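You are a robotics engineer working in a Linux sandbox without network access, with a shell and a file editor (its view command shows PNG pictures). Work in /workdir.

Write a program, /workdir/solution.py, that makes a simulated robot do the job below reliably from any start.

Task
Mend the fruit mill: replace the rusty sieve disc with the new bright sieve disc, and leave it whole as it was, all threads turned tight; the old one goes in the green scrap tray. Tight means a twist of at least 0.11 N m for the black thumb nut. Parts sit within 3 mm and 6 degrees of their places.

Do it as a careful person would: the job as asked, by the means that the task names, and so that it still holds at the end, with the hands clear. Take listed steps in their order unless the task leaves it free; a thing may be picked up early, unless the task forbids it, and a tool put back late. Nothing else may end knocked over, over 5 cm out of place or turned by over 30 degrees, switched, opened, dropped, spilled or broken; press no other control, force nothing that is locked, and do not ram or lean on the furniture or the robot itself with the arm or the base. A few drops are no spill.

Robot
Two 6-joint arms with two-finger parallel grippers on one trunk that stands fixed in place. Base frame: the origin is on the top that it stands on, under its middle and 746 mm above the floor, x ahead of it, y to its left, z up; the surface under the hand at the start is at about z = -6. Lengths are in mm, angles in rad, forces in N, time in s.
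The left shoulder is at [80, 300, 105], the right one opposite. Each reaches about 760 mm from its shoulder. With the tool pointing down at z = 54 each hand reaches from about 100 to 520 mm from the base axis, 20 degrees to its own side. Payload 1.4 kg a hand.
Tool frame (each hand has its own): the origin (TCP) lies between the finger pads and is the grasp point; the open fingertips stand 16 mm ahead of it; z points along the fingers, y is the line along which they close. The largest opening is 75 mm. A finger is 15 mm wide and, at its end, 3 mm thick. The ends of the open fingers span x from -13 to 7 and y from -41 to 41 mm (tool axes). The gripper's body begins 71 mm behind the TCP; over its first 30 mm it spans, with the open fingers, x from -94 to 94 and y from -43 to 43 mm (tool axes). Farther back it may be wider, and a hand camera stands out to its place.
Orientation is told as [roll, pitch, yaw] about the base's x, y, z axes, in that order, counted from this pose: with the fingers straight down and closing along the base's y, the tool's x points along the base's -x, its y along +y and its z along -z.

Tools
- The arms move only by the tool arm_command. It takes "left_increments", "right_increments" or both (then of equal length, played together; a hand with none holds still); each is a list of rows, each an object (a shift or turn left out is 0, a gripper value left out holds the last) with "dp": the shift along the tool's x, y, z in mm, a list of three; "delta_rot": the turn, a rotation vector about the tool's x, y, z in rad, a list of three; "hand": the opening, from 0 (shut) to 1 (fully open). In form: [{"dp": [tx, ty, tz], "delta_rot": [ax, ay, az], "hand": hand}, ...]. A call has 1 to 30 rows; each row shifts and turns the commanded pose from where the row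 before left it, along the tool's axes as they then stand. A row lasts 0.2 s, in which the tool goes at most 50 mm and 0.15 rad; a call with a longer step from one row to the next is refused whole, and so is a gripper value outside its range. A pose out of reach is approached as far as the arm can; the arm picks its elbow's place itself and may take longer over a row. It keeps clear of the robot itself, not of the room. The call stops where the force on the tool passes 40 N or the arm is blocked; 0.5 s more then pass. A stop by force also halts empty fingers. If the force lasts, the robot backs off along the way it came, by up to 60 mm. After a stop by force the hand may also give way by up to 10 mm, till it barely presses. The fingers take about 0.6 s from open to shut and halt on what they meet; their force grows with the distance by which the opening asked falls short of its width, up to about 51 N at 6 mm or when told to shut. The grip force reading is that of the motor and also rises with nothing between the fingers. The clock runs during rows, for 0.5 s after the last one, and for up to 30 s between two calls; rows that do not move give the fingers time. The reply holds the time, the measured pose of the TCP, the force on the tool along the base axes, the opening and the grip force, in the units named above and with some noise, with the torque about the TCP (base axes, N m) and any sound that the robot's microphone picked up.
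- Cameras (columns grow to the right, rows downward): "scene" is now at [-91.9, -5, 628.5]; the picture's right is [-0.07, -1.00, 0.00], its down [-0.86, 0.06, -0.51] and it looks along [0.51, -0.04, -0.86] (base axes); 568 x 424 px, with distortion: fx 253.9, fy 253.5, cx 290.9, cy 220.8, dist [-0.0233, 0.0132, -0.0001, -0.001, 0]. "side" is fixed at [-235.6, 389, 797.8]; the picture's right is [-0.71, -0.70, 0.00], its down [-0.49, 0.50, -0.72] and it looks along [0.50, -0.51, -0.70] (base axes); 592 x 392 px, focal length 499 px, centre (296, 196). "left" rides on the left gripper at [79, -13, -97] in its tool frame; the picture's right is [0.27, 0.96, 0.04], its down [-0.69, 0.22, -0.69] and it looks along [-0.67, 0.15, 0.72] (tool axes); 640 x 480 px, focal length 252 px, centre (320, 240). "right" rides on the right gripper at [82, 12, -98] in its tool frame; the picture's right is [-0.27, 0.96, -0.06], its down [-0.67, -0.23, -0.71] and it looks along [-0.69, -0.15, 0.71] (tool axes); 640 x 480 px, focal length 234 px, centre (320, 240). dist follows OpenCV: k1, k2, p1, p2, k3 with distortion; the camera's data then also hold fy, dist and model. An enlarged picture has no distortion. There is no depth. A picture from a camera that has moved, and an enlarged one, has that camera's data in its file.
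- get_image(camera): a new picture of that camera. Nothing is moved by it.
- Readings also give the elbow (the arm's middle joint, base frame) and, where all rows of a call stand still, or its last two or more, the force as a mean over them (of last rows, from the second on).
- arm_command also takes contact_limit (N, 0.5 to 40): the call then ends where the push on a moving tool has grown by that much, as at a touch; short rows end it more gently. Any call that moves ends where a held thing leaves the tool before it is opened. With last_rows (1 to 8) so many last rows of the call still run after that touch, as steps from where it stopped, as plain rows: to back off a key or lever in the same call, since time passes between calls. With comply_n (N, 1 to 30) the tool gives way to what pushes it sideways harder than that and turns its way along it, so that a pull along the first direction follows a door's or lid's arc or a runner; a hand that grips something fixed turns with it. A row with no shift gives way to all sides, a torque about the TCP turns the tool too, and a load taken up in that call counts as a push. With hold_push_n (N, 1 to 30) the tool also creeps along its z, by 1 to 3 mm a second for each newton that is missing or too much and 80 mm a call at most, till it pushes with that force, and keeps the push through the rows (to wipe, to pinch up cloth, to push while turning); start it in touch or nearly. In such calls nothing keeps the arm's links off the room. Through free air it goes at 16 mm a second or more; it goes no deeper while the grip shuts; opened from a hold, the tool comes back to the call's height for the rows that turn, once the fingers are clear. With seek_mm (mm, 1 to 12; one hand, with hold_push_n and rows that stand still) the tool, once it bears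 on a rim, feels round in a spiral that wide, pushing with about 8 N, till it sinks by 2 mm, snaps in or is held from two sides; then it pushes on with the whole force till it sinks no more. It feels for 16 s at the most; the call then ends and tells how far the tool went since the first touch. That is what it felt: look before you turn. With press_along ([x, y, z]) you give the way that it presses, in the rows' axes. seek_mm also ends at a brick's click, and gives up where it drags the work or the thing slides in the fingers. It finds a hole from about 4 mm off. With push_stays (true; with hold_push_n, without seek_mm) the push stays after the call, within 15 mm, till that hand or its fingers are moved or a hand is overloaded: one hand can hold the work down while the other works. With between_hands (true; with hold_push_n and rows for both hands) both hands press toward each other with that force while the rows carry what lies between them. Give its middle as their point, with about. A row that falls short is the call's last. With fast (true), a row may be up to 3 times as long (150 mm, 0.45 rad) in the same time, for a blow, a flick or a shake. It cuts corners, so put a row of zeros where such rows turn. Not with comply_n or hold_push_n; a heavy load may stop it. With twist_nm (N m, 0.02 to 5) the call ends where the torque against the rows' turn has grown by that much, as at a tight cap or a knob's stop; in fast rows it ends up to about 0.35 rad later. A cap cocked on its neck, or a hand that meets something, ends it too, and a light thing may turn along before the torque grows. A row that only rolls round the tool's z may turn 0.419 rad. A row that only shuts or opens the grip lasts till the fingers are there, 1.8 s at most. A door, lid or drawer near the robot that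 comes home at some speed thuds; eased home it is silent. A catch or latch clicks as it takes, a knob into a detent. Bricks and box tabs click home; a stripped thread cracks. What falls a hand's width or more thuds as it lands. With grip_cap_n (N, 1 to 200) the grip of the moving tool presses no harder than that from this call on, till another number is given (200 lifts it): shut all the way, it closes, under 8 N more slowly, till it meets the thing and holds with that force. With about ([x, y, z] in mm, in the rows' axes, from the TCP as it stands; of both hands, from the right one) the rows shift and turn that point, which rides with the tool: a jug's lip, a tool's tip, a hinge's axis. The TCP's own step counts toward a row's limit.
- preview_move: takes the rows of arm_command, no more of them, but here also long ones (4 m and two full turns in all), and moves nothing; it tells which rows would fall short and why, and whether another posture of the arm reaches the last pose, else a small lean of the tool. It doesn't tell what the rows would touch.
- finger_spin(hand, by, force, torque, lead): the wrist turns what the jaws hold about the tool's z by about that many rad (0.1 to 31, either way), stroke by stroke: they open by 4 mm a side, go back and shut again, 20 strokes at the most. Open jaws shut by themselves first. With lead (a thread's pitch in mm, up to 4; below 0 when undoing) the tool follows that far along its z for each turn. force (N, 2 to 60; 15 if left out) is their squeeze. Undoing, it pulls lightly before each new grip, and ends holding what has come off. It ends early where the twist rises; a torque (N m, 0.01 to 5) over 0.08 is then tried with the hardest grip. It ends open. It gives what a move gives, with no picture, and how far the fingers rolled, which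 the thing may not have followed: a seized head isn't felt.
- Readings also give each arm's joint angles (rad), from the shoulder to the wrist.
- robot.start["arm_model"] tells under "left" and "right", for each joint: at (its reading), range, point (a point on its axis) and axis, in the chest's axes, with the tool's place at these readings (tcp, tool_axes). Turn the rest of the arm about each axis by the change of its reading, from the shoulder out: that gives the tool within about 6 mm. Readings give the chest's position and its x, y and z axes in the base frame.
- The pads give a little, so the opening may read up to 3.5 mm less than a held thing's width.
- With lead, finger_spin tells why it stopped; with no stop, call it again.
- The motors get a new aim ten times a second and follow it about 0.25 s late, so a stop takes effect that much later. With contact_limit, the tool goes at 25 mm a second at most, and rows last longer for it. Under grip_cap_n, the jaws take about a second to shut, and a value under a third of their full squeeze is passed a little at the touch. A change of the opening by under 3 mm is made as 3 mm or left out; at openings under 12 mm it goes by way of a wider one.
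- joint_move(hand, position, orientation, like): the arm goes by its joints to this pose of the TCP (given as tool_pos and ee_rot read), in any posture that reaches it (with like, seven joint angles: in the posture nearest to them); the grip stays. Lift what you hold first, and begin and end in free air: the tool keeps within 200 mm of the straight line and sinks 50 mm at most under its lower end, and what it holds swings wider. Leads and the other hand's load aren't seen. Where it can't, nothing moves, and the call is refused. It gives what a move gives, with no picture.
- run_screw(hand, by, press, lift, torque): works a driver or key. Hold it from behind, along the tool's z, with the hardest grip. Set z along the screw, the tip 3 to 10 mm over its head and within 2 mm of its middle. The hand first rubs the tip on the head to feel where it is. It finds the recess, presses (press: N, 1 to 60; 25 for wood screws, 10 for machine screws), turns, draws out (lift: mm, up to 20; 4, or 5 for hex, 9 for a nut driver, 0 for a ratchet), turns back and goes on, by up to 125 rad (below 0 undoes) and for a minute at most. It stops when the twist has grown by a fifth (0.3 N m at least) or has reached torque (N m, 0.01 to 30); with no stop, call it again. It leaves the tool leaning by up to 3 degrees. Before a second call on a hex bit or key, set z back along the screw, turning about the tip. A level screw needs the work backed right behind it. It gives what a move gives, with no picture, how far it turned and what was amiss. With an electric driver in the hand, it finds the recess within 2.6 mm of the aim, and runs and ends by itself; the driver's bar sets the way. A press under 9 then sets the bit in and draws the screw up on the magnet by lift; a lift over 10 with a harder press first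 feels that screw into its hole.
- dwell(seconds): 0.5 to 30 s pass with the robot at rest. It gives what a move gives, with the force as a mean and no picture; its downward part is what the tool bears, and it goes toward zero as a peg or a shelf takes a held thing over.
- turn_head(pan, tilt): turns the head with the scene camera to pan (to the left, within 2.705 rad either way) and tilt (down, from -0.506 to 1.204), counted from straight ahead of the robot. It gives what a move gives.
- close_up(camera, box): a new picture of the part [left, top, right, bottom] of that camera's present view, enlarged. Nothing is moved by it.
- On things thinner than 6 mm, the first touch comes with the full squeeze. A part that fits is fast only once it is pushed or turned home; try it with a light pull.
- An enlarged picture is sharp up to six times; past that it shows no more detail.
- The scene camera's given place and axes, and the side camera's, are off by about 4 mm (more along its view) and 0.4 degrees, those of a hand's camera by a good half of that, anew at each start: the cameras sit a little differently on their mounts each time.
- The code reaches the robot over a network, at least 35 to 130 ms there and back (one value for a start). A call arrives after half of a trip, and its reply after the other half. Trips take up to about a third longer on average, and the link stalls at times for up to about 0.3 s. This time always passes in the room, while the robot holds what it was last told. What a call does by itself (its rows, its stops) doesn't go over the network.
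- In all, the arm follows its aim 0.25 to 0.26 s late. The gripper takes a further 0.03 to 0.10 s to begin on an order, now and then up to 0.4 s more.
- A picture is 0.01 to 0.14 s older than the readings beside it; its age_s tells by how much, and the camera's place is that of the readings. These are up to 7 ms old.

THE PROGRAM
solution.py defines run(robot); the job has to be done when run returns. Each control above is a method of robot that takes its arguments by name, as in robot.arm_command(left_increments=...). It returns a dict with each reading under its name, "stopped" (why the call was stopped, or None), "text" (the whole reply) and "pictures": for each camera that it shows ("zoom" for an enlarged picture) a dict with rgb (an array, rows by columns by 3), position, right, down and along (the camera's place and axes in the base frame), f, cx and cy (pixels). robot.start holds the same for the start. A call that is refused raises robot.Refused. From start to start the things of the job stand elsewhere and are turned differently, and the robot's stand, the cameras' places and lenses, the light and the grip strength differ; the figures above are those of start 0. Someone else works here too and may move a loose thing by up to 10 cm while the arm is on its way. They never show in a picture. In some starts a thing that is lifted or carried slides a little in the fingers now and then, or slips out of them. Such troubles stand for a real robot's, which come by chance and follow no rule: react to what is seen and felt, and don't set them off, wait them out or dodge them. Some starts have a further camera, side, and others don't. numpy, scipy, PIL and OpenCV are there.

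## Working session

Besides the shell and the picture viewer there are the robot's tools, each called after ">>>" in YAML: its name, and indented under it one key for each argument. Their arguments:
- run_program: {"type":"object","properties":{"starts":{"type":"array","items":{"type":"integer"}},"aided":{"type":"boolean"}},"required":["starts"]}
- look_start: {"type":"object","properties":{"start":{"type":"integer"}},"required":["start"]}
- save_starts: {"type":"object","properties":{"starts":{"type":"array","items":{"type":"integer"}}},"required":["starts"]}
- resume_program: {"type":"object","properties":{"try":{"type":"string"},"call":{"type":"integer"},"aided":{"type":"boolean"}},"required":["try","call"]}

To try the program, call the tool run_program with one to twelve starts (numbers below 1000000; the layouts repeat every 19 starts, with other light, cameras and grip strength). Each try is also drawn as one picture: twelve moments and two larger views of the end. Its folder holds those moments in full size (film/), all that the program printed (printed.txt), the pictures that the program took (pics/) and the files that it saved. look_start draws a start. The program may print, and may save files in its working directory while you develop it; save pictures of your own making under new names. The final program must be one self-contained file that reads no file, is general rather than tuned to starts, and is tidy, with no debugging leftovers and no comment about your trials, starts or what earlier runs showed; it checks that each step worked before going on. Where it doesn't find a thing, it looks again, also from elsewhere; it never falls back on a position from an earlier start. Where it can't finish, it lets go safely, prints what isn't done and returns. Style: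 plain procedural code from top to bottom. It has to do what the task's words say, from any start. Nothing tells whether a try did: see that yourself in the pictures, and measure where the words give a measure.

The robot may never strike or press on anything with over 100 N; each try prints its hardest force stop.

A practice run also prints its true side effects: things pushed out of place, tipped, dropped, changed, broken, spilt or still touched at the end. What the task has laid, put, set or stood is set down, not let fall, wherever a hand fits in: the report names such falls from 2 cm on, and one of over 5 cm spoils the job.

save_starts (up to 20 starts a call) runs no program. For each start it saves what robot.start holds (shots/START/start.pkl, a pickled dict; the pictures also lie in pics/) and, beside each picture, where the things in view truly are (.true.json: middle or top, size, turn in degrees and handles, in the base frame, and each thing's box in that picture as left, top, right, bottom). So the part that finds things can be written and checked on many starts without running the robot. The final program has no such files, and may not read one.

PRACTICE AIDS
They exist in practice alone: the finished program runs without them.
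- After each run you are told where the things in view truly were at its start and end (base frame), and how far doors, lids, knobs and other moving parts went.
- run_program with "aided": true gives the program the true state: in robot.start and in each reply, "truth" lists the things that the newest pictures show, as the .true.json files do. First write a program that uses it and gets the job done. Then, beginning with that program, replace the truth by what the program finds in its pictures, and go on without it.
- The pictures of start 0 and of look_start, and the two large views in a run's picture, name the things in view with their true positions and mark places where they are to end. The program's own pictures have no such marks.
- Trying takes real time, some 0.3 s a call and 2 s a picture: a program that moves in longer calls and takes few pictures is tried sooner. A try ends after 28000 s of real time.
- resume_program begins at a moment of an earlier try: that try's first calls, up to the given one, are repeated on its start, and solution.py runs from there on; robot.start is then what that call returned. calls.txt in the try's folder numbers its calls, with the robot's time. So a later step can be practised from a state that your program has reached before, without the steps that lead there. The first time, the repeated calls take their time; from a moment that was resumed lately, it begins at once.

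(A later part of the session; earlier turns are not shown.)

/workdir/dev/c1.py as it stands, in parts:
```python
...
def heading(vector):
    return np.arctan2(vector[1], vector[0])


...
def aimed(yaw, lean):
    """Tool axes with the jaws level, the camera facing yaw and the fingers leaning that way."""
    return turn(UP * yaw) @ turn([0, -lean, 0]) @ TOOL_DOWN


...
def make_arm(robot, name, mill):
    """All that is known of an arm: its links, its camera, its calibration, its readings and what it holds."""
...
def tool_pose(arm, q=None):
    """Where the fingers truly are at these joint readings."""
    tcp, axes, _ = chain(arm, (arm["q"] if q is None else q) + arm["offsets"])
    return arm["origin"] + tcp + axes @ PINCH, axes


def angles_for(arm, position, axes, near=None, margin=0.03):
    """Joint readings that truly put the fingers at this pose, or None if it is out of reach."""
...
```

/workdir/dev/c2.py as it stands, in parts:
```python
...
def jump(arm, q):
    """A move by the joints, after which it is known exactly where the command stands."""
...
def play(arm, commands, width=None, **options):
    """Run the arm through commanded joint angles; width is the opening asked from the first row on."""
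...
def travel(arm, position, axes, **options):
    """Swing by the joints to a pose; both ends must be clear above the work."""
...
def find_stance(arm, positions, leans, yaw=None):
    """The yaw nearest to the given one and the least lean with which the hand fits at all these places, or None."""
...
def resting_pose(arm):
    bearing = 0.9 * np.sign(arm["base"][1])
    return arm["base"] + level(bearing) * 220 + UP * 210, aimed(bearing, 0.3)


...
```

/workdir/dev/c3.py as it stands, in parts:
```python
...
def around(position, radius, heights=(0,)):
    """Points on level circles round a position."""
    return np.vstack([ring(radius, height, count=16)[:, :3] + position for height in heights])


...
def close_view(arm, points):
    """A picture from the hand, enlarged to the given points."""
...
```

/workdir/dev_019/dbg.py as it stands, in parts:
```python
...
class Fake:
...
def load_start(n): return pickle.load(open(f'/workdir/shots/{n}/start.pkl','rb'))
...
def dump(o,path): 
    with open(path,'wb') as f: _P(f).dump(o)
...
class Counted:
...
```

```bash
cd /workdir && cat dev/c5.py
```

```text
# ---------------------------------------------------------------- the job

def make_parts():
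    """The rusty disc, the bright disc, the crank and the nut. From a part's origin it reaches up by height and down
    by below; it is taken at the height grip, where it has this width. seat and hover are the heights of its origin
    in the mill and just over the post."""
    disc = dict(fit=fit_disc, radius=58, height=14, below=4.2, grip=8.3, width=20.3, squeeze=200,
                seat=38.2, hover=POST_TOP + 9.2)
    parts = [dict(disc, name="rusty disc", rusty=True),
             dict(disc, name="bright disc", rusty=False, on_post=False),
             dict(name="crank", fit=fit_crank, radius=62, height=86, below=13, grip=36, width=20.8, squeeze=200,
                  seat=52, hover=POST_TOP + 5),
             dict(name="nut", fit=fit_nut, radius=16, height=14, below=0, grip=8, width=26.7, squeeze=25,
                  seat=114, hover=POST_TOP + 5, threaded=True, level=115, idle_twists=[0.1])]
    return [{"held": None, "axes": LEVEL, "on_post": True, "threaded": False, **part} for part in parts]


def best_spot(view, arms, room):
    """A bare place in a view, with this much room round it, that all these arms reach, or None.
    Places well away from the mill, the robot and the table's sides are preferred."""
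    mill = arms[0]["mill"]
    points, clearance = (grid[::2, ::2] for grid in bare_table(view, mill))
    reaches = np.array([np.linalg.norm(points - arm["base"], axis=2) for arm in arms])
    stretch = np.abs(reaches - 310).max(0)
    inboard = SIDE_ROOM - np.abs(points[..., 1])
    from_robot = np.minimum(np.linalg.norm(points, axis=2) - 50, reaches.min(0) - 110)
    open_air = np.min([gap_to_mill(mill, points), from_robot, inboard + 90], 0).clip(max=210 - 1.5 * room)
    costs = stretch - 0.2 * inboard - 3 * clearance.clip(max=room + 20) - 1.5 * open_air
    for lean in (0.36, 0.6):
        usable = (clearance > room) & (stretch < 130 + 250 * lean) & (points[..., 0] > 100) & (inboard > 0)
        for spot in points[usable][np.argsort(costs[usable])][:240:3]:
            if all(find_stance(arm, table_places(spot), (lean,)) for arm in arms):
                say('spot', room, spot)
                return spot
    return None


def find_spot(arms, thing):
    """A place to set a thing down, by the scene camera or else by a hand's. The arms are parked before and after."""
    arm, room = arms[0], max(thing["radius"] + 12, 36)
    spot = best_spot(scene_view(arm["robot"]), arms, room)
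    if spot is not None:
        return spot
    for place in lookouts(arm, BENCH):
        overlook(arm, place)
        spot = best_spot(look_past(arm, around(place, 400)), arms, room - 10)
        if spot is not None:
            park(arm)
            return spot
    raise Trouble("there is no room on the table")


def search(arms, seeker, thing):
    """Look for a thing with one hand's camera, and then with the other's; gives the arm that found it."""
    for arm in arms:
        if seeker(arm, thing):
            return arm
        park(arm)
    raise Trouble(f"the {thing['name']} is not to be found")


def recover(arm):
    """After a trouble: keep hold only of what can be carried, and go clear."""
    thing = arm["holds"]
    relax(arm)
    if not thing or thing["threaded"] or not has_width_of(arm, thing):
        let_go(arm)
    elif thing["on_post"]:
        draw_off(arm)
    rise(arm)
    if arm["mill"]["lost"]:
        search([arm], seek_mill, arm["mill"])


def attempt(step, arm, *arguments):
    """Do a step, beginning it anew after a trouble, and park the arm."""
    say('==', step.__name__, arm['robot'].n, arm['robot'].last['time'])
    for tried in range(6):
        try:
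            if tried:
                recover(arm)
            result = step(arm, *arguments)
            park(arm)
            return result
        except (Trouble, arm["robot"].Refused) as trouble:
            print(f"Trouble: {trouble}.")
            say('RETRY', trouble, truth(arm['robot'], 'nut', 'crank', 'rusty', 'bright', 'steel'))
    raise Trouble("six tries have failed")


def learn_arm(arm):
    """Calibrate an arm and its camera on the mill; gives the views that it took."""
    measured = find_fingers(arm)
    views = survey_mill(arm)
    if not measured:
        find_fingers(arm)
    calibrate(arm, views)
    return views


def get_bearings(arms, mill, crank):
    """Find the mill, calibrate both arms on it, and see which way its handle and the crank point."""
    robot = arms[0]["robot"]
    for arm in arms:
        jump(arm, angles_for(arm, *resting_pose(arm)))
    scene = scene_view(robot)
    score, foot = spot_mill(scene, BENCH, 400)
    say('mill', score, foot)
    if score > 0.5:
        mill["position"] = foot
    else:
        park(search(arms, seek_mill, mill))
    views = [view for arm in arms for view in attempt(learn_arm, arm)]
    mill["handle"] = red_bearing(views, mill["position"] + UP * 105, 150)
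    crank["axes"] = turn(UP * red_bearing(views, mill["position"] + UP * 120, KNOB[0]))
    say('bearings', np.degrees([wrap(mill['handle'] + np.pi), heading(crank['axes'][:, 0])]), truth(robot, 'steel', 'crank'))
    return scene


def fetch(arm, thing, later, most_lean=np.inf):
    """Get a thing into the hand. If it can only be gripped at too great a lean, set it down nearer and take it anew."""
    if arm["holds"] is not thing:
        search([arm], seek, thing)
        pick_up(arm, thing, later)
    if held_lean(arm) > most_lean + 0.03:
        park(arm)
        lower_onto(arm, find_spot([arm], thing))
        leave(arm)
        pick_up(arm, thing, later)


def move_to_spot(arm, thing, spot):
    """Set a thing down at a place on the table."""
    fetch(arm, thing, table_places(spot))
    lower_onto(arm, spot)
    leave(arm)


def take_nut_off(arm, nut, spot):
    """Unscrew the nut and set it down on the table."""
    if nut["on_post"]:
        lean, low, high = nut_strokes(arm, nut, NUT_LEANS)
        say('strokes', lean, high - low)
        hover_over_post(arm, low, lean)
        height = sight_on_post(arm, nut, nut["level"])
        if height is not None:
            nut.update(level=height, threaded=True)
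            grip_on_post(arm, nut, height, low, lean)
            unscrew(arm, nut, lean, low, high)
            draw_off(arm)
    move_to_spot(arm, nut, spot)


def grip_crank(arm, crank):
    """Take hold of the crank's sleeve, with its arm between the fingers; gives a yaw at which it can be lifted."""
    places, yaw = post_places(arm["mill"], crank), heading(crank["axes"][:, 0])
    for lean in np.arange(0.2, 0.65, 0.04):
        carry = hand_fits(arm, places[0], aimed(yaw, lean)) and find_stance(arm, places, (lean,), yaw)
        if carry:
            break
    else:
        raise Trouble("the crank is out of reach")
    say('crank stance', wrap(yaw - facing(arm, places[0])), wrap(carry[0] - yaw), lean)
    hover_over_post(arm, yaw, lean)
    height = sight_on_post(arm, crank, crank["seat"])
    if height is None:
        raise Trouble("the crank is not on the post")
    yaw = heading(crank["axes"][:, 0])
    crank.setdefault("bearing", yaw)
    grip_on_post(arm, crank, crank["seat"] if height < crank["seat"] + 3 else height, yaw, lean)
    return carry[0]


def lift_crank(arm, crank):
    """Draw the crank off the post, if it is there, and keep it in the hand."""
    if crank["on_post"]:
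        turn_to(arm, grip_crank(arm, crank), climb=3)
        draw_off(arm)


def take_disc_out(arm, disc):
    """Draw a disc off the post, if it is there."""
    yaw, lean = stance(arm, post_places(arm["mill"], disc), (BOWL_LEAN - 0.04, BOWL_LEAN))
    hover_over_post(arm, yaw, lean)
    height = sight_on_post(arm, disc, disc["seat"])
    if height is not None:
        grip_on_post(arm, disc, height, yaw, lean)
        draw_off(arm)


def scrap(arm, disc, tray):
    """Take the rusty disc out and lay it in the scrap tray."""
    if disc["on_post"] or arm["holds"]:
        search([arm], seek_tray, tray)
    if disc["on_post"]:
        take_disc_out(arm, disc)
    fetch(arm, disc, table_places(tray["position"]))
    lower_onto(arm, tray["position"])
    if not lies_in_tray(arm, pose_in_hand(arm)[0]):
        raise Trouble("the scrap tray is not where it was")
    leave(arm)


def put_disc_in(arm, disc):
    """Seat the bright disc in the mill; if it has stuck on the post, take it off and begin again."""
    if disc["on_post"]:
        take_disc_out(arm, disc)
    fetch(arm, disc, post_places(arm["mill"], disc), BOWL_LEAN)
    put_on_post(arm)
    slide_down(arm, aim_of(tool_pose(arm)[1])[0])
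    if not is_seated(arm, disc):
        raise Trouble("the bright disc has not gone all the way down")


def put_crank_back(arm, crank):
    """Seat the crank on the disc, pointing the way it did."""
    lift_crank(arm, crank)
    put_on_post(arm, crank["bearing"])
    slide_down(arm, crank["bearing"] + aim_of(tool_pose(arm)[1])[0] - heading(pose_in_hand(arm)[1][:, 0]))
    if not is_seated(arm, crank) or abs(wrap(heading(crank["axes"][:, 0]) - crank["bearing"])) > 0.075:
        raise Trouble("the crank does not sit as it did")
    say('  crank off by', np.degrees(wrap(heading(crank["axes"][:, 0]) - crank["bearing"])))


def start_nut(arm, nut):
    """Set the nut on the post and turn it until its thread has caught."""
    fetch(arm, nut, post_places(arm["mill"], nut), NUT_LEANS[1] - 0.1)
    _, low, high = nut_strokes(arm, nut, (held_lean(arm), held_lean(arm) + 0.2))
    put_on_post(arm, high)
    nut["level"] = THREAD_START
    turn_nut(arm, nut, low - high - wrap(aim_of(tool_pose(arm)[1])[0] - high), press=3, twist_nm=JAMMED)
    say('  started', round(twist(arm), 3), state(arm))
    relax(arm)
    if comes_off(arm):
        raise Trouble("the nut's thread has not caught")
    nut["threaded"] = True


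def put_nut_back(arm, nut):
    """Screw the nut on and turn it tight; gives the twist that it took."""
    lean, low, high = nut_strokes(arm, nut, NUT_LEANS)
    if nut["on_post"]:
        hover_over_post(arm, high, lean)
        nut["threaded"] = sight_on_post(arm, nut, nut["level"]) is not None
    if nut["threaded"]:
        glide(arm, arm["mill"]["position"] + UP * (nut["level"] + nut["grip"] + 3), aimed(high, lean), 6)
    else:
        start_nut(arm, nut)
    load = screw_down(arm, nut, lean, low, high)
    withdraw(arm)
    if not is_seated(arm, nut):
        raise Trouble("the nut has not gone all the way down")
    return load


def put_away(arm):
    """Set down on the bare table whatever the hand still holds."""
    recover(arm)
    if arm["holds"]:
        park(arm)
        lower_onto(arm, find_spot([arm], arm["holds"]))
        let_go(arm)


def nearest_first(arms, thing):
    return sorted(arms, key=lambda arm: apart(arm["base"], thing["position"]))


def mend(arms, mill, undone):
    """The whole job. The arm nearer the tray moves the discs while the other keeps the crank, which cannot stand."""
    rusty, bright, crank, nut = make_parts()
    scene = get_bearings(arms, mill, crank)
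    share, middle = spot_tray(scene)
    tray = dict(name="scrap tray", position=middle)
    if share < 0.3:
        park(search(nearest_first(arms, tray), seek_tray, tray))
    worker, holder = nearest_first(arms, tray)
    turner = nearest_first(arms, mill)[0]
    bright["position"] = holder["base"] + [270, 0, 0]

    handover = find_spot(arms, bright)
    attempt(move_to_spot, search([holder, worker], seek, bright), bright, handover)
    attempt(take_nut_off, turner, nut, find_spot([turner], nut))
    attempt(lift_crank, holder, crank)
    attempt(scrap, worker, rusty, tray)
    undone.pop(0)
    attempt(put_disc_in, worker, bright)
    undone.pop(0)
    attempt(put_crank_back, holder, crank)
    undone.pop(0)
    load = attempt(put_nut_back, turner, nut)
    print(f"The mill is mended; its nut was turned tight with about {load:.2f} N m.")


def run(robot):
    mill = dict(name="mill", position=BENCH, handle=0.0, lost=False)
    arms = [make_arm(robot, name, mill) for name in ("left", "right")]
    undone = ["rusty disc into the scrap tray", "bright disc into the mill", "crank back on", "nut back on and tight"]
    try:
        mend(arms, mill, undone)
    except (Trouble, robot.Refused) as trouble:
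        print(f"Giving up: {trouble}. Not done: {', '.join(undone)}.")
        mill["lost"] = False
        for arm in sorted(arms, key=lambda arm: -apart(tool_pose(arm)[0], resting_pose(arm)[0])):
            try:
                attempt(put_away, arm)
            except Trouble:
                print(f"The {arm['name']} hand could not be cleared.")
```

```bash
cd /workdir && cat dev/c3.py
```

```text
# ---------------------------------------------------------------- recognising the parts

RIM_HEIGHT, RIM_INNER, RIM_OUTER = 103.0, 90.8, 93.9
POST_TOP = 126.0
HOLE_RINGS = np.array([18.0, 26.0, 34.0, 42.0, 50.0])
NUT_RADIUS, NUT_HEIGHT, NUT_COLLAR = 14.15, 14.0, 4.0
PADDLE = np.array([[-14.2, -12.6, -1.4], [-50.2, -20.2, -9.0], [-52.2, 20.3, 9.3], [-12.9, 12.3, 9.3]])
KNOB = np.array([66.3, 0.0, 70.0])


def flattened(view, position, axes, span, step):
    """The picture laid on a plane: a grid of points, their log colours, and which of them are in view."""
    line = np.arange(-span, span + step / 2, step)
    points = position + line[None, :, None] * axes[:, 0] + line[:, None, None] * axes[:, 1]
    pixels = project(view, points)
    ahead = (points - view["position"]) @ view["axes"][:, 2] > 20
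    return points, np.log(sample(view["image"], pixels) + 10), in_picture(view, pixels) & ahead


def radii(span, step):
    """How far each point of a square grid is from its middle."""
    line = np.arange(-span, span + step / 2, step)
    return np.hypot(line[None, :], line[:, None])


def filtered(image, pattern):
    return cv2.filter2D(image.astype(np.float32), -1, pattern.astype(np.float32), borderType=cv2.BORDER_CONSTANT)


def best_point(points, scores):
    return points.reshape(-1, 3)[scores.argmax()]


def spot_mill(view, near, span):
    """Roughly where a picture shows the bowl's rim: how well, and the mill's foot point."""
    points, colours, visible = flattened(view, near + UP * RIM_HEIGHT, LEVEL, span + 100, 2.0)
    slopes = np.array(np.gradient(cv2.GaussianBlur(colours.mean(2), (0, 0), 1.2)))
    slopes *= visible / (np.hypot(*slopes) + 0.02)
    radius = radii(100, 2.0)
    band = np.abs(radius - RIM_INNER + 2) < 3
    scores = sum(filtered(slope, band * way / band.sum()) for slope, way in zip(slopes, np.gradient(radius, 2.0)))
    return scores.max(), best_point(points, scores) - UP * RIM_HEIGHT


def likely_poses(view, outline, position, span):
    """Poses at which a level outline lies on strong edges, from a search over its bearing and distance."""
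    shade = cv2.GaussianBlur(np.log(view["image"].mean(2) + 15), (0, 0), 2.5)
    slopes = np.dstack([cv2.Sobel(shade, cv2.CV_32F, 1, 0), cv2.Sobel(shade, cv2.CV_32F, 0, 1)]) * 12
    angles = np.arange(-span, span + 1e-6, 4.0 / view["f"])
    grid = np.stack(np.meshgrid(angles, angles, [0]), -1).reshape(-1, 3)
    swings = Rotation.from_rotvec(grid @ view["axes"].T).as_matrix()
    found = []
    for farther in np.linspace(-0.65 * span, 0.65 * span, 7):
        at = (position - view["position"]) * (1 + farther)
        normals = drawn(view, outline, at + view["position"], LEVEL)[1]
        points = np.einsum("kij,nj->kni", swings, outline[:, :3] + at) + view["position"]
        scores = np.clip((sample(slopes, project(view, points)) * normals).sum(2), -1, 3).mean(1)
        best = scores.argmax()
        found.append((scores[best], swings[best] @ at + view["position"], swings[best]))
    return [entry[1:] for entry in sorted(found, key=lambda entry: -entry[0])[:4]]


def fit_rim(view, middle, span, tilt):
    """The middle and axes of the bowl's rim, or None. span and tilt are how far the camera's aim may be off."""
    inner, outer = ring(RIM_INNER, 0, 1), ring(RIM_OUTER, 0)
    slack = [20, 20, 20, tilt, tilt, 0]
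    fits = []
    for position, axes in [(middle, LEVEL)] + likely_poses(view, inner, middle, span):
        position, axes, _ = fit_outline(view, inner, position, axes if tilt > span / 2 else LEVEL, (12, 8, 6, 4), slack)
        fits.append(fit_outline(view, np.vstack([inner, outer]), position, axes, (3, 2), slack))
    position, axes, count = max(fits, key=lambda fit: fit[2])
    visible = in_picture(view, drawn(view, inner, position, axes)[0]).sum()
    view['n'] = count, visible
    return (position, axes) if count >= max(40, visible) else None


def colours_at(view, points):
    """The log colours of those of the points that are in view, and which these are."""
    pixels = project(view, points)
    return np.log(sample(view["image"], pixels[None])[0] + 10), in_picture(view, pixels)


def red_bearing(views, middle, radius):
    """In which direction from a point something red stands at this distance."""
    circle = ring(radius, 0, count=360)[:, :3]
    votes = 0
    for view in views:
        colours, visible = colours_at(view, circle + middle)
        votes += np.clip(colours @ [1, -2, 1] - 0.2, 0, 0.2) * visible
    if votes.max() < 0.03:
        raise Trouble("the mill's red grips are not to be seen")
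    return heading(circle[gaussian_filter1d(votes, 8, mode="wrap").argmax()])


def dark_spots(view, position, axes, span, step, rusty):
    """The grid on a plane, where it shows holes in rusty or in bright metal, and the exact pixels of these."""
    points, colours, visible = flattened(view, position, axes, span, step)
    shade = cv2.GaussianBlur(colours[..., 0], (0, 0), 1.3 / step) * (1.3 / step) ** 2 / 4
    xx, xy, yy = (cv2.Sobel(shade, cv2.CV_32F, 2 - k, k) for k in range(3))
    depth = (xx + yy) / 2 - np.hypot((xx - yy) / 2, xy)
    window = np.ones((2 * int(2.5 / step) + 1,) * 2, np.uint8)
    spots = (depth == cv2.dilate(depth, window)) & (depth > 0.025) & (depth > 0.2 * (xx + yy)) & visible
    spots &= (cv2.GaussianBlur(colours[..., 0] - colours[..., 1], (0, 0), 3 / step) > 0.25) == rusty
    weights = np.maximum(depth, 0).astype(float) ** 2 + 1e-9
    middles = cv2.blur(points * weights[..., None], window.shape)[spots] / cv2.blur(weights, window.shape)[spots, None]
    return points, spots, project(view, middles)


def fit_holes(view, pixels, position, axes):
    """The pose of a disc's plate that puts these pixels on its rings of holes, and how many lie there."""
    lines = sight_line(view, pixels)

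    def posed(x):
        return position + x[:3], axes @ turn([x[3] / 100, x[4] / 100, 0])

    def misses(x):
        at, turned = posed(x)
        eye, rays = (view["position"] - at) @ turned, lines @ turned
        radius = np.linalg.norm(eye - rays * eye[2] / rays[:, 2:], axis=1)
        return np.r_[radius - HOLE_RINGS[np.abs(radius[:, None] - HOLE_RINGS).argmin(1)], x / 50]

    x = np.zeros(5)
    for scale in (1.5, 0.4):
        x = least_squares(misses, x, loss="cauchy", f_scale=scale, max_nfev=20).x
    return (*posed(x), np.sum(np.abs(misses(x)[:-5]) < 0.4))


def fit_disc(view, disc, span):
    """The pose of a sieve disc's plate near where it is thought to be, or None."""
    radius = radii(54, 1.0)
    pattern = np.cos(2 * np.pi * (radius - HOLE_RINGS[0]) / 8) * (np.abs(radius - 34) < 20)
    axes = disc["axes"]
    for higher in (0, -5, 5, -10, 10):
        position = disc["position"] + axes[:, 2] * higher
        points, spots, pixels = dark_spots(view, position, axes, span + 55, 1.0, disc["rusty"])
        votes = filtered(spots, pattern)
        view['n'] = votes.max(),
        if votes.max() >= 12:
            pose = fit_holes(view, pixels, best_point(points, votes), axes)[:2]
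            pixels = dark_spots(view, *pose, 53, 0.5, disc["rusty"])[2]
            *pose, count = fit_holes(view, pixels, *pose)
            view['n'] = count, len(pixels), higher
            if count >= max(35, 0.65 * len(pixels)):
                return pose
    return None


def fit_best(view, outline, starts, slack, share):
    """The best fit of an outline from several starting poses, if this share of it is matched."""
    pixel = np.linalg.norm(starts[0][0] - view["position"]) / view["f"]
    reaches = [max(2, round(size / pixel)) for size in (3.0, 2.0, 1.2, 0.6)]
    fits = [fit_outline(view, outline, *start, reaches, slack) for start in starts]
    position, axes, count = max(fits, key=lambda fit: fit[2])
    visible = in_picture(view, drawn(view, outline, position, axes)[0]).sum()
    view['n'] = count, visible, len(outline); view['fit'] = outline, position, axes
    return (position, axes) if count >= share * max(visible, 0.4 * len(outline)) else None


def dark_blobs(view, position, span):
    """The three likeliest places within span of a position at which something dark of the nut's size lies."""
    points, colours, visible = flattened(view, position + UP * NUT_HEIGHT / 2, LEVEL, span + 30, 1.5)
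    radius = radii(30, 1.5)
    core, halo = (radius < 12).astype(np.uint8), (np.abs(radius - 27) < 1.5).astype(np.uint8)
    shade = colours[..., 0]
    contrast = cv2.erode(np.where(visible, shade, 5.0), halo) - cv2.dilate(np.where(visible, shade, 9.0), core)
    scores = np.where(contrast > 0.15, contrast - filtered(shade, (radius < 20) / (radius < 20).sum()), -99)
    peaks = (scores > -99) & (scores == cv2.dilate(scores, (radius < 20).astype(np.uint8)))
    return list(points[peaks][np.argsort(-scores[peaks])[:3]] - UP * NUT_HEIGHT / 2)


def fit_nut(view, nut, span):
    """The pose of the thumb nut's lower face near where it is thought to be, or None."""
    axes = nut["axes"]
    top, bottom = ring(NUT_RADIUS, NUT_HEIGHT, 1, 60), ring(NUT_RADIUS, NUT_COLLAR, 1, 60)
    bore = ring(4.25, NUT_HEIGHT, 0, 20)
    for position in (dark_blobs(view, nut["position"], span) if span > 10 else []) + [nut["position"]]:
        eye = (view["position"] - position) @ axes
        near = top[:, :2] @ eye[:2] > NUT_RADIUS ** 2
        outline = np.vstack([top[~near], bottom[near], flanks(eye, NUT_RADIUS, 5, 13, 1), bore])
        starts = [(position + axes[:, 2] * higher, axes) for higher in (0, -3, 3, -6)]
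        starts += [(position + aside, axes) for aside in ring(4.0, 0, count=8)[:, :3]]
        pose = fit_best(view, outline, starts, [3, 3, 3] + [0.03 if nut["held"] else 0.005] * 2 + [0], 0.48)
        if pose is not None:
            return pose
    return None


def fit_crank(view, crank, span):
    """The pose of the lower end of the crank's sleeve, with x toward the knob, or None."""
    position, axes = crank["position"], crank["axes"]
    eye = (view["position"] - position) @ axes
    outline = np.vstack([polyline(PADDLE), polyline(PADDLE * [-1, -1, 1], spacing=4),
                         polyline([[20, 6, 46], [55, 6, 46]], spacing=3),
                         polyline([[20, -6, 46], [55, -6, 46]], spacing=3),
                         flanks(eye, 10.8, 58, 76, x=KNOB[0]), flanks(eye, 10, 12, 40),
                         ring(10, 62.5, 0, 30), ring(4.5, 62.5, 1, 14)])
    starts = [(position + axes[:, 2] * higher, axes @ turn(UP * yaw))
              for higher in np.arange(3, -span - 1, -3) for yaw in (0, -0.12, 0.12, -0.24, 0.24)]
    return fit_best(view, outline, starts, [3, 3, 3, 0.05, 0.05, 0.1], 0.45)


def table_colour(view):
    """The log colour of the smooth, well lit part of the table, taken near the middle of the bench."""
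    _, colours, visible = flattened(view, BENCH, LEVEL, 960, 8.0)
    distance = radii(960, 8.0)
    visible &= distance <= max(360, np.percentile(distance[visible], 15))
    shade = colours.mean(2)
    rough = cv2.morphologyEx(shade, cv2.MORPH_GRADIENT, np.ones((5, 5), np.uint8))
    even = visible & (rough <= np.percentile(rough[visible], 35))
    return np.median(colours[even & (shade >= np.percentile(shade[even], 35))], 0)


def is_green(colours, view):
    return (colours - table_colour(view)) @ [-1, 1, 0] > 0.14


def spot_tray(view):
    """How much of the green tray a view shows, and the middle of its floor."""
    points, colours, visible = flattened(view, BENCH + UP * 14, LEVEL, 640, 4.0)
    like_table = np.abs((colours - table_colour(view)).mean(2)) < 0.35
    pattern = np.clip((110 - radii(112, 4.0)) / 35, 0, 1)
    scores = filtered(visible * np.where(is_green(colours, view), 1.0, -1.0 * like_table), pattern / pattern.sum())
    say('tray', scores.max(), best_point(points, scores))
    return scores.max(), best_point(points, scores) - UP * 10


def bare_table(view, mill):
    """A grid on the table, and how far each of its points is from the mill and from all else that the view shows."""
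    points, colours, visible = flattened(view, BENCH, LEVEL, 680, 4.0)
    colours = cv2.GaussianBlur(colours - table_colour(view), (0, 0), 1.0)
    shade = colours.mean(2)
    smooth = np.hypot(*np.gradient(shade)) < 0.022
    plain = visible & smooth & (np.ptp(colours, axis=2) < 0.09) & (np.abs(shade + 0.12) < 0.33)
    for height in (RIM_HEIGHT / 2, RIM_HEIGHT):
        plain |= gap_to_mill(mill, points + (view["position"] - points) * height / view["position"][2]) < 12
    bare = cv2.morphologyEx(plain.astype(np.uint8), cv2.MORPH_OPEN, (radii(36, 4.0) < 37).astype(np.uint8))
    return points, np.minimum(cv2.distanceTransform(bare, cv2.DIST_L2, 5) * 4.0, gap_to_mill(mill, points))


# ---------------------------------------------------------------- looking

FINGER = np.array([[8.0, 7.1, -22], [7.95, 2.5, 3.8], [7.2, 0, 4.3], [-3.45, 0, 4.2], [-20.0, 0, -15]])
FINGER_ROOT = np.array([[8, 0, -83], [8, 22, -83], [-70, 0, -60], [-70, 45, -60], [-80, 45, -83]])
HAND_BODY = np.array([[x, y, z] for x in (-94, 8) for y in (-46, 46) for z in (-80, -130)])


def around(position, radius, heights=(0,)):
    """Points on level circles round a position."""
    return np.vstack([ring(radius, height, count=16)[:, :3] + position for height in heights])


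def scene_view(robot):
    return make_view(robot.get_image(camera="scene")["pictures"]["scene"])


def close_view(arm, points):
    """A picture from the hand, enlarged to the given points."""
    position, axes = eye_pose(arm, arm["q"])
    size = arm["lens"]["size"]
    pixels = np.clip(project(dict(arm["lens"], position=position, axes=axes), points), 0, size)
    low, high = pixels.min(0), pixels.max(0)
    half = size / 2 * np.clip(((high - low + 16) / size).max(), 1 / 6, 1)
    middle = np.clip((low + high) / 2, half, size - half)
    box = np.round(np.r_[middle - half, middle + half]).astype(int)
    return make_view(arm["robot"].close_up(camera=arm["name"], box=box.tolist())["pictures"]["zoom"], arm)


def look(arm, points):
    """A close view in which the hand itself is left out of account."""
    view = close_view(arm, points)
    position, axes = tool_pose(arm, view["q"])
    finger = np.vstack([FINGER, FINGER_ROOT]) + [0, arm["width"] / 2, 0]
    for part in (finger, finger * [1, -1, 1], HAND_BODY):
        hide(view, part @ axes.T + position)
    return view


def look_past(arm, points):
    """A close view in which what the hand holds is left out of account too."""
    view = look(arm, points)
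    thing = arm["holds"]
    if thing:
        position, axes = pose_in_hand(arm)
        hide(view, around(np.zeros(3), thing["radius"], (-thing["below"], 10)) @ axes.T + position)
    return view


def pose_in_hand(arm, q=None):
    position, axes = tool_pose(arm, q)
    offset, turned = arm["holds"]["held"]
    return position + axes @ offset, axes @ turned


def note_hold(arm, thing, q=None):
    position, axes = tool_pose(arm, q)
    arm["holds"] = thing
    thing["held"] = (thing["position"] - position) @ axes, axes.T @ thing["axes"]


def sight(arm, thing, span):
    """Look for a thing within span of where it is thought to be, and note its pose if it is there."""
    held = arm["holds"] is thing
    if held:
        thing["position"], thing["axes"] = pose_in_hand(arm)
    view = look(arm, around(thing["position"], thing["radius"] + span, (-10, thing["height"])))
    seen = thing["fit"](view, thing, span)
    debug_sight(arm, thing, view, seen, span)
    if seen is None:
        return False
    thing["position"], thing["axes"] = seen
    if held:
        note_hold(arm, thing, view["q"])
    return True


def sight_mill(arm):
    """Note where the mill stands, as seen from the hand above it."""
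    mill = arm["mill"]
    middle = mill["position"] + UP * RIM_HEIGHT
    view = look_past(arm, around(middle, 105))
    seen = fit_rim(view, middle, 0.05, 0.004)
    say('   mill', view['n'], seen and seen[0] - middle)
    mill["lost"] = seen is None
    if mill["lost"]:
        raise Trouble("the mill is not where it was")
    mill["position"] = seen[0] - UP * RIM_HEIGHT


def lookouts(arm, first):
    """Places on the table that the arm can overlook, from the given one outward."""
    fan = [arm["base"] + level(bearing) * distance for distance, count in ((250, 5), (420, 7))
           for bearing in np.linspace(-1.3, 1.3, count)]
    return [first * [1, 1, 0]] + sorted(fan, key=lambda place: apart(place, first))


def seek(arm, thing):
    """Look for a thing that lies on the table or on something flat; tells whether it was found."""
    last = thing["position"]
    for place in lookouts(arm, last):
        overlook(arm, place, width=OPENING)
        thing["position"], thing["axes"] = place + UP * (thing["below"] + 3), LEVEL
        if sight(arm, thing, 115) and apart(thing["position"], arm["mill"]["position"]) > RIM_OUTER:
            thing["on_post"] = False
            return True
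    thing["position"] = last
    return False


def seek_tray(arm, tray):
    """Look for the scrap tray, of which a held disc hides a part; tells whether it was found."""
    for place in lookouts(arm, tray["position"]):
        overlook(arm, place)
        share, middle = spot_tray(look_past(arm, around(place, 400)))
        if share > (0.35 if arm["holds"] else 0.7):
            tray["position"] = middle
            return True
    return False


def seek_mill(arm, mill):
    """Look for the mill; tells whether it was found."""
    for place in lookouts(arm, mill["position"]):
        overlook(arm, place)
        view = look_past(arm, around(place, 400))
        foot = spot_mill(view, place, 160)[1]
        say('seek mill', foot)
        if fit_rim(view, foot + UP * RIM_HEIGHT, 0.15, 0.1) is not None:
            mill["position"] = foot
            return True
    return False


def lies_in_tray(arm, position):
    """Whether there is green all round a disc at this position."""
    view = look(arm, around(position, 400))
    colours, visible = colours_at(view, ring(63, -2)[:, :3] + position)
    say('  green round it', is_green(colours, view)[visible].mean(), visible.mean())
    return is_green(colours, view)[visible].sum() > 0.65 * visible.sum()


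# ---------------------------------------------------------------- calibration

def find_fingers(arm):
    """Measure where the hand's camera sits, from where it sees the fingertips."""
    corners = FINGER + [0, arm["width"] / 2, 0]
    outline = np.vstack([polyline(corners, 1, 1.5), polyline(corners[::-1] * [1, -1, 1], 1, 1.5)])
    position, axes = tool_pose(arm)
    view = close_view(arm, np.vstack([outline[:, :3] - 6, outline[:, :3] + 6]) @ axes.T + position)
    position, axes = tool_pose(arm, view["q"])
    seen, _, count = fit_outline(view, outline, position, axes, (30, 20, 12, 8, 5, 3), [4, 4, 4, 0.002, 0.002, 0.002])
    say('fingers', (position - seen) @ axes, count / len(outline))
    if count < 0.6 * len(outline):
        return False
    arm["shift"] = arm["shift"] + (position - seen) @ axes
    return True


def survey_mill(arm):
    """Views of the mill from several postures, each with the rim's middle and axis in the camera's axes."""
    foot = arm["mill"]["position"]
    yaw = facing(arm, foot)
    views = []
    for back, side, height, roll in [(70, 0, 200, 0), (10, 40, 190, 0.8), (0, 0, 180, 1.3), (0, 0, 230, 0),
                                     (0, 0, 180, 0), (10, -40, 190, -0.8), (0, 0, 180, -1.3)]:
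        back += max(0, apart(foot, arm["base"]) - 380) * min(1, abs(roll))
        position = foot - level(yaw) * back + level(yaw + np.pi / 2) * side + UP * height
        found = find_stance(arm, [position], (0.15, 0.8), yaw + roll * (1 if back < 60 else 0.6))
        if found is None:
            continue
        travel(arm, position, aimed(*found))
        view = look(arm, around(foot + UP * RIM_HEIGHT, 115))
        seen = fit_rim(view, foot + UP * RIM_HEIGHT, 0.15, 0.1)
        say('survey', arm['name'], np.round([found[0] - yaw, found[1]], 2), view['n'])
        if seen is not None:
            view.update(rim=(seen[0] - view["position"]) @ view["axes"], upright=seen[1][:, 2] @ view["axes"])
            views.append(view)
    arm["mill"]["lost"] = len(views) < 3
    if arm["mill"]["lost"]:
        raise Trouble("the mill is not where it was")
    return views


def calibrate(arm, views):
    """Find the joint offsets and the place of the arm with which all views agree on the mill."""
    middle = arm["mill"]["position"] + UP * RIM_HEIGHT

    def misses(x):
        arm["offsets"], arm["origin"] = x[:6], x[6:] + UP * TABLE_DEPTH
        rows = [x[:6] / [0.01, 0.01, 0.01, 0.06, 0.04, 0.06], x[6:] / 12]
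        for view in views:
            position, axes = eye_pose(arm, view["q"])
            rows += [position + axes @ view["rim"] - middle, (axes @ view["upright"])[:2] * 250]
        return np.concatenate(rows)

    x = least_squares(misses, np.zeros(9), loss="soft_l1", f_scale=2.0, x_scale="jac").x
    say('calibrated', np.degrees(x[:6]), x[6:], np.abs(misses(x)).mean().round(2), np.abs(misses(x)).max().round(2))
    if np.median(np.abs(misses(x))) > 1.5:
        misses(np.zeros(9))
        raise Trouble("the views of the mill disagree")
    for view in views:
        view["position"], view["axes"] = eye_pose(arm, view["q"])
```

```bash
cd /workdir && cat dev/mk.sh dev/final.py dev/e19.py dev/t28.py dev/e13.py dev/e17.py dev/e18.py; ls dev; ls runs | tail -20; cat dev/sum.sh; cat dev/ed.py dev/env.py
```

```text
#!/bin/sh
cd /workdir; cat dev/c[0-9].py dev/dbg.py dev/steps.py dev/$1.py > solution.py; python3 -m py_compile solution.py && echo built
import glob,re
src=''.join(open(f).read() for f in sorted(glob.glob('/workdir/dev/c[0-9].py')))
out=[l for l in src.split('\n') if not re.match(r"\s*(say\(|debug_sight\(|view\['n'\])",l)]
open('/workdir/solution.py','w').write('\n'.join(out))
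def run(robot):
    robot=Counted(robot); mill=dict(position=BENCH,handle=0.0,lost=False)
    L,R=[make_arm(robot,n,mill) for n in('left','right')]
    for a in(L,R): jump(a,angles_for(a,*resting_pose(a)))
    V=[]
    P=np.array([250,-120,200.])
    travel(L,np.array([250,150,330.]),aimed(-1.57,0.6))
    for yaw in(0,1.57,-1.0,2.6):
        travel(R,P,aimed(yaw,0),width=46); play(R,[R['command']]*4)
        p,A=tool_pose(R)
        v=close_view(L,around(p,110,(-10,220))); V.append((v,p,A))
    dump(V,'V.pkl')
exec(open('/workdir/dev/env.py').read())
V=undump(sorted(glob.glob('/workdir/runs/*/V.pkl'))[-1]); ims=[]
for (v,p,A),k in zip(V[:2],(0,1)):
    ax=np.array([A[:,k],A[:,2],np.cross(A[:,k],A[:,2])]).T
    pts,c,vis=flattened(v,p-A[:,2]*110,ax,140,0.4)
    im=(255*(((np.exp(c)-10)*vis[...,None]).clip(0,255)/255)**0.6).astype(np.uint8)[:,:,::-1].copy()
    for t in range(-120,121,20):
        for u in range(-240,21,20):
            cv2.circle(im,(int((t+140)/0.4),int((u+250)/0.4)),2 if t and u%100 else 3,(0,0,255) if t and u%100 else (255,0,0),-1)
    ims.append(im)
cv2.imwrite('dev/z.png',np.hstack(ims))
_run=run
def run(robot):
    robot=Counted(robot); _run(robot); say('== end',robot.n,robot.last['time'])
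_run=run; _draw_off=draw_off
class Done(Exception): pass
def draw_off(arm):
    name=arm['holds']['name'].split()[0]
    dump(arm,f'ck_{name}.pkl'); print('checkpoint',name,arm['robot'].n-1)
    if name=='rusty': raise Done()
    _draw_off(arm)
def run(robot):
    robot=Counted(robot)
    with suppress(Done): _run(robot)
def tt(robot):
    r=robot.get_image(camera='scene'); return [(t['centre'],t['tilt']) if t else None for n in('steel','rusty') for t in [tr(r,n)]]
def run(robot):
    robot=Counted(robot); arm=undump(CK,robot); mill=arm['mill']
    p,R=tool_pose(arm)
    for tilt in (0,0.04,-0.03,0.08,-0.06):
        A=R@turn([0,-tilt,0]); say('tilt',tilt,aim_of(A)[1]-aim_of(R)[1])
        for h in range(12,66,8):
            glide(arm,p+UP*h,A,4,shake=1.0)
            x,X=tool_pose(arm); say(h,x-p-UP*h,'lean',round(aim_of(X)[1]-aim_of(R)[1],3),arm['reply']['right_wrist_force'],arm['reply']['right_ft_torque'],tt(robot) if x[2]-p[2]-h<-10 else '')
            if x[2]-p[2]-h<-17: break
        for h in (20,5,-4): glide(arm,p+UP*h,R,4,shake=1.5)
        relax(arm); say('back',tool_pose(arm)[0]-p,tt(robot))
V0.pkl
V1.pkl
c1.py
c2.py
c3.py
c4.py
c5.py
dbg.py
e1.py
e10.py
e11.py
e12.py
e13.py
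e14.py
e15.py
e16.py
e17.py
e18.py
e18a.py
e19.py
e2.py
e3.py
e4.py
e5.py
e6.py
e7.py
e8.py
e9.py
ed.py
env.py
f1.py
f2.py
f3.py
f4.py
f5.py
final.py
final_v1.py.txt
final_v2.py.txt
final_v3.py.txt
g1.py
g2.py
kin.py
lib0.py
lint.py
m0.png
m1.png
mk.sh
mo.py
mont.py
old
steps.py
sum.sh
t1.py
t10.py
t11.py
t12.py
t13.py
t14.py
t15.py
t17.py
t18.py
t19.py
t2.py
t20.py
t21.py
t22.py
t23.py
t24.py
t25.py
t26.py
t27.py
t28.py
t3.py
t4.py
t5.py
t6.py
t7.py
t8.py
t9.py
tab.py
v0.py
vs.py
z.png
028_start1019
028_start1020
028_start1021
028_start1022
028_start1023
028_start1024
028_start1025
028_start1026
028_start1027
028_start1028
029_start1024
029_start1025
030_start1025
031_start1025
032_start1025
033_start1025
033_start6
034_start1025
035_start1025
036_start10
#!/bin/bash
cd /workdir
for d in $(ls -d runs/$1_start* | sort -V); do echo "## ${d#runs/} $(grep '^==' $d/out.txt | tail -1) $(grep -h 'crank off by' $d/out.txt | cut -c1-20| tr -d '\n')"; grep -E "RETRY|SPIRAL|SOUND|NOT SEEN|PIN REF|Error|seek mill$2" $d/out.txt | sed 's/\[(.*//; s/  */ /g' | cut -c1-150 | uniq -c | head -${3:-8}; done
def sub(p,a,b,new):
    p='/workdir/dev/'+p; s=open(p).read(); i=s.index(a); j=s.index(b,i+1) if b else len(s); open(p,'w').write(s[:i]+new+s[j:])
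def rep(p,a,b):
    p='/workdir/dev/'+p; s=open(p).read(); assert s.count(a)==1,(p,a,s.count(a)); open(p,'w').write(s.replace(a,b))
import sys,glob; sys.path.insert(0,'/workdir/dev')
for _f in sorted(glob.glob('/workdir/dev/c[0-9].py'))+['/workdir/dev/dbg.py']: exec(compile(open(_f).read(),_f,'exec'))
from mo import mont
```

```bash
cd /workdir && cat dev/dbg.py | head -80; cat > dev/e19.py <<'E'
def run(robot):
    robot=Counted(robot); mill=dict(position=np.array([900,0,0.]),handle=0.0,lost=False)
    L,R=[make_arm(robot,n,mill) for n in('left','right')]
    for a in(L,R): jump(a,angles_for(a,*resting_pose(a)))
    V=[]
    P=np.array([250,-200,190.])
    Q=np.array([220,70,230.])
    st=find_stance(L,[Q],(0.9,1.3),heading(P-Q)); print(st)
    travel(L,Q,aimed(*st))
    y0=heading(P-Q)
    for yaw in(y0+1.57,y0+3.14,y0,y0+0.8):
        try: travel(R,P,aimed(yaw,0),width=46)
        except Trouble as t: print(t); continue
        play(R,[R['command']]*4)
        p,A=tool_pose(R)
        v=close_view(L,around(p,110,(-10,220))); V.append((v,p,A))
    dump(V,'V.pkl')
E
dev/mk.sh e19
```

```text
import pickle, json, glob, sys
np.set_printoptions(precision=2,suppress=True,linewidth=220,legacy="1.25")
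class Fake:
    def __init__(s,start): s.start=start
def load_start(n): return pickle.load(open(f'/workdir/shots/{n}/start.pkl','rb'))
def true_of(n):
    T={}
    for f in glob.glob(f'/workdir/shots/{n}/pics/*.true.json'):
        for t in json.load(open(f))['things']: T[t['name']]=t
    return T
def overlay(view,items,s=1,gamma=1):
    im=cv2.resize(view['rgb'][:,:,::-1],None,fx=s,fy=s,interpolation=cv2.INTER_CUBIC)
    if gamma!=1: im=(255*(im/255.)**gamma).astype(np.uint8)
    for it in items:
        o,p,R=it[:3]; m=it[3] if len(it)>3 else None
        if callable(o): o=o(view,p,R)
        for k,u in enumerate(drawn(view,o,p,R)[0]):
            if abs(u).max()<5000: cv2.circle(im,(int((u[0]*s-.5)*16),int((u[1]*s-.5)*16)),14,(0,255,0) if m is None or m[k] else (255,0,255),-1,cv2.LINE_AA,4)
    return im
_OUT=[]
def say(*a):
    if not _OUT: _OUT.append(open('out.txt','w') if 'run' in globals() else sys.stdout)
    print(" ".join(map(str,a)).replace("array",""),file=_OUT[0],flush=True)
def tr(r,name):
    for t in r['truth']:
        if name in t['name']: return t
def truth(robot,*names):
    r=robot.get_image(camera='scene')
    return [(n,t['centre'],t['yaw'],t['tilt']) if t else (n,None) for n in names for t in [tr(r,n)]]
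def state(arm):
    r=arm['reply'];h=arm['name']
    return f"t{r['time']} p{tool_pose(arm)[0]} lag{np.round((arm['command']-arm['q'])*1000).astype(int)} F{r[h+'_wrist_force']} T{r[h+'_ft_torque']} w{arm['width']} g{r[h+'_grip_force']}"+''.join(' |'+l for l in r['text'].split('\n') if 'sound' in l or 'heard' in l)
def load_pic(path):
    d=json.load(open(path[:-4]+'.json')); d['rgb']=np.ascontiguousarray(cv2.imread(path)[:,:,::-1]); return d

class _P(pickle.Pickler):
    def persistent_id(s,o):
        if isinstance(o,Counted): return 'robot'
        if callable(o) and getattr(o,'__name__','').startswith('fit_'): return o.__name__
def dump(o,path): 
    with open(path,'wb') as f: _P(f).dump(o)
def undump(path,robot=None):
    u=pickle.Unpickler(open(path,'rb')); 
    class U(pickle.Unpickler):
        def persistent_load(s,k): return robot if k=='robot' else globals()[k]
    return U(open(path,'rb')).load()
class Counted:
    def __init__(s,robot,n=0): s.r=robot; s.n=n; s.start=robot.start; s.Refused=robot.Refused; s.last=robot.start
    def __getattr__(s,k):
        f=getattr(s.r,k)
        def g(**kw):
            s.n+=1; s.last=dict(dict(time=s.last['time']),**f(**kw))
            for l in s.last['text'].split('\n'):
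                if any(w in l for w in('sound','heard','thud','click','crack')): say('SOUND',s.n,l)
            return s.last
        return g
def truth(robot,*names):
    if 'truth' not in robot.start: return ''
    r=robot.last
    if any(tr(r,n) is None for n in names): r=robot.get_image(camera='scene')
    return [(n,t['centre'],t['yaw'],t['tilt']) if t else (n,None) for n in names for t in [tr(r,n)]]
def debug_sight(arm,thing,view,seen,span):
    n=getattr(arm['robot'],'n',0)
    say(f"   sight#{n} {thing['name']} span{span}",view.get('n'),'NONE' if seen is None else (seen[0]-thing['position'],np.degrees(turn_vector(seen[1]@thing['axes'].T)).round(1)))
    v={k:x for k,x in view.items() if k not in('rgb','image','hidden')}
    v['jpg']=cv2.imencode('.png',view['rgb'])[1]; v['hid']=cv2.imencode('.png',view['hidden'])[1]
    dump((v,thing,span,seen,tool_pose(arm,view['q']),arm['width'],arm['mill']),f"s{n:04d}_{thing['name'].split()[0]}.pkl")
def load_sight(path):
    v,*rest=undump(path); v['rgb']=cv2.imdecode(v['jpg'],1); v['hidden']=cv2.imdecode(v['hid'],0)
    v['image']=cv2.GaussianBlur(v['rgb'].astype(np.float32),(0,0),0.8); return (v,*rest)
def run_steps(robot,steps,resume=None,until=None):
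    import traceback
    robot=Counted(robot); S=dict(robot=robot); first=0
    if resume:
        S=undump(resume,robot); robot.n=S['calls']; first=[f.__name__ for f in steps].index(S['step'])+1
    for f in steps[first:]:
        say('==',f.__name__,robot.n,robot.last['time'])
        try: f(S)
        except Exception as e:
            say(traceback.format_exc()); print('FAILED',f.__name__,e); S['calls']=robot.n; dump(S,'ck_failed.pkl'); return
built
```

>>> run_program:
  starts: [10]

```text
start 10: the program ran to its end; ended at 9 s after 3 calls; force stops 0; side effects: none; picture: runs/037_start10/film.png
truly, at the start (base frame, mm): steel fruit mill middle [315.0, 32.0, 58.0], turned -106.0 degrees; bright sieve disc middle [342.0, 329.0, 13.0], turned -178.0 degrees; paddle crank middle [300.0, -21.0, 83.0], turned -106.0 degrees; black thumb nut middle [304.0, -8.0, 118.0], turned -132.0 degrees; rusty sieve disc middle [304.0, -8.0, 38.0], turned -106.0 degrees; scrap top [362.0, -238.0, -1.0], turned -88.0 degrees; sieve board middle [342.0, 308.0, -1.0], turned -88.0 degrees; green scrap tray middle [362.0, -238.0, 6.0], turned -88.0 degrees; fruit mill leaflet middle [615.0, -246.0, 127.0], turned -81.0 degrees
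truly, at the end (base frame, mm): steel fruit mill middle [315.0, 32.0, 58.0], turned -106.0 degrees; bright sieve disc middle [342.0, 329.0, 13.0], turned -178.0 degrees; paddle crank middle [300.0, -21.0, 83.0], turned -106.0 degrees; black thumb nut middle [304.0, -8.0, 118.0], turned -132.0 degrees; rusty sieve disc middle [304.0, -8.0, 38.0], turned -106.0 degrees; scrap top [362.0, -238.0, -1.0], turned -88.0 degrees; sieve board middle [342.0, 308.0, -1.0], turned -88.0 degrees; green scrap tray middle [362.0, -238.0, 6.0], turned -88.0 degrees
(-1.460139105621001, 0.9)
the right hand cannot reach [ 250. -200.  190.]
the right hand cannot reach [ 250. -200.  190.]
the right hand cannot reach [ 250. -200.  190.]
the right hand cannot reach [ 250. -200.  190.]
```

```bash
cd /workdir && cat > dev/e19.py <<'E'
def run(robot):
    robot=Counted(robot); mill=dict(position=np.array([900,0,0.]),handle=0.0,lost=False)
    L,R=[make_arm(robot,n,mill) for n in('left','right')]
    for a in(L,R): jump(a,angles_for(a,*resting_pose(a)))
    V=[]
    P=np.array([330,-290,120.])
    Q=np.array([290,0,230.])
    st=find_stance(L,[Q],(0.7,1.3),heading(P-Q)); print(st)
    travel(L,Q,aimed(*st))
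    y0=heading(P-Q)
    for yaw in(y0+1.57,y0+3.14,y0,y0+0.8):
        try: travel(R,P,aimed(yaw,0),width=46)
        except Trouble as t: print(t); continue
        play(R,[R['command']]*4)
        p,A=tool_pose(R)
        v=close_view(L,around(p,110,(-10,220))); V.append((v,p,A))
    dump(V,'V.pkl')
E
cat > dev/t29.py <<'E'
exec(open('/workdir/dev/env.py').read())
rb=Fake(load_start(10)); mill=dict(position=np.array([900,0,0.]),handle=0.0,lost=False)
L,R=[make_arm(rb,n,mill) for n in('left','right')]
P=np.array([330,-290,120.]);Q=np.array([290,0,230.]);y0=heading(P-Q)
print(find_stance(L,[Q],(0.7,1.3),y0))
for yaw in(y0+1.57,y0+3.14,y0,y0+0.8): print(angles_for(R,P,aimed(yaw,0)))
E
python3 dev/t29.py; dev/mk.sh e19
```

```text
(-1.433730152484709, 0.7)
[ 0.05  0.16  1.65  1.33  1.57 -0.09]
[ 0.2  -0.01  1.83  1.32  1.57 -1.51]
[-0.12  0.02  1.8   1.32  1.57  1.31]
[-0.05  0.13  1.69  1.33  1.57  0.58]
built
```

>>> run_program:
  starts: [10]
  aided: true

```text
start 10: the program ran to its end; ended at 34 s after 16 calls; force stops 0; side effects: none; picture: runs/038_start10/film.png
truly, at the start (base frame, mm): steel fruit mill middle [315.0, 32.0, 58.0], turned -106.0 degrees; bright sieve disc middle [342.0, 329.0, 13.0], turned -178.0 degrees; paddle crank middle [300.0, -21.0, 83.0], turned -106.0 degrees; black thumb nut middle [304.0, -8.0, 118.0], turned -132.0 degrees; rusty sieve disc middle [304.0, -8.0, 38.0], turned -106.0 degrees; scrap top [362.0, -238.0, -1.0], turned -88.0 degrees; sieve board middle [342.0, 308.0, -1.0], turned -88.0 degrees; green scrap tray middle [362.0, -238.0, 6.0], turned -88.0 degrees; fruit mill leaflet middle [615.0, -246.0, 127.0], turned -81.0 degrees
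truly, at the end (base frame, mm): steel fruit mill middle [315.0, 32.0, 58.0], turned -106.0 degrees; bright sieve disc middle [342.0, 329.0, 13.0], turned -178.0 degrees; paddle crank middle [300.0, -21.0, 83.0], turned -106.0 degrees; black thumb nut middle [304.0, -8.0, 118.0], turned -132.0 degrees; rusty sieve disc middle [304.0, -8.0, 38.0], turned -106.0 degrees; scrap top [362.0, -238.0, -1.0], turned -88.0 degrees; green scrap tray middle [362.0, -238.0, 6.0], turned -88.0 degrees; fruit mill leaflet middle [615.0, -246.0, 127.0], turned -81.0 degrees; sieve board middle [342.0, 308.0, -1.0], turned -88.0 degrees
(-1.433730152484709, 0.7)
```

```bash
cd /workdir && python3 dev/t28.py
```

```text
(no output)
```

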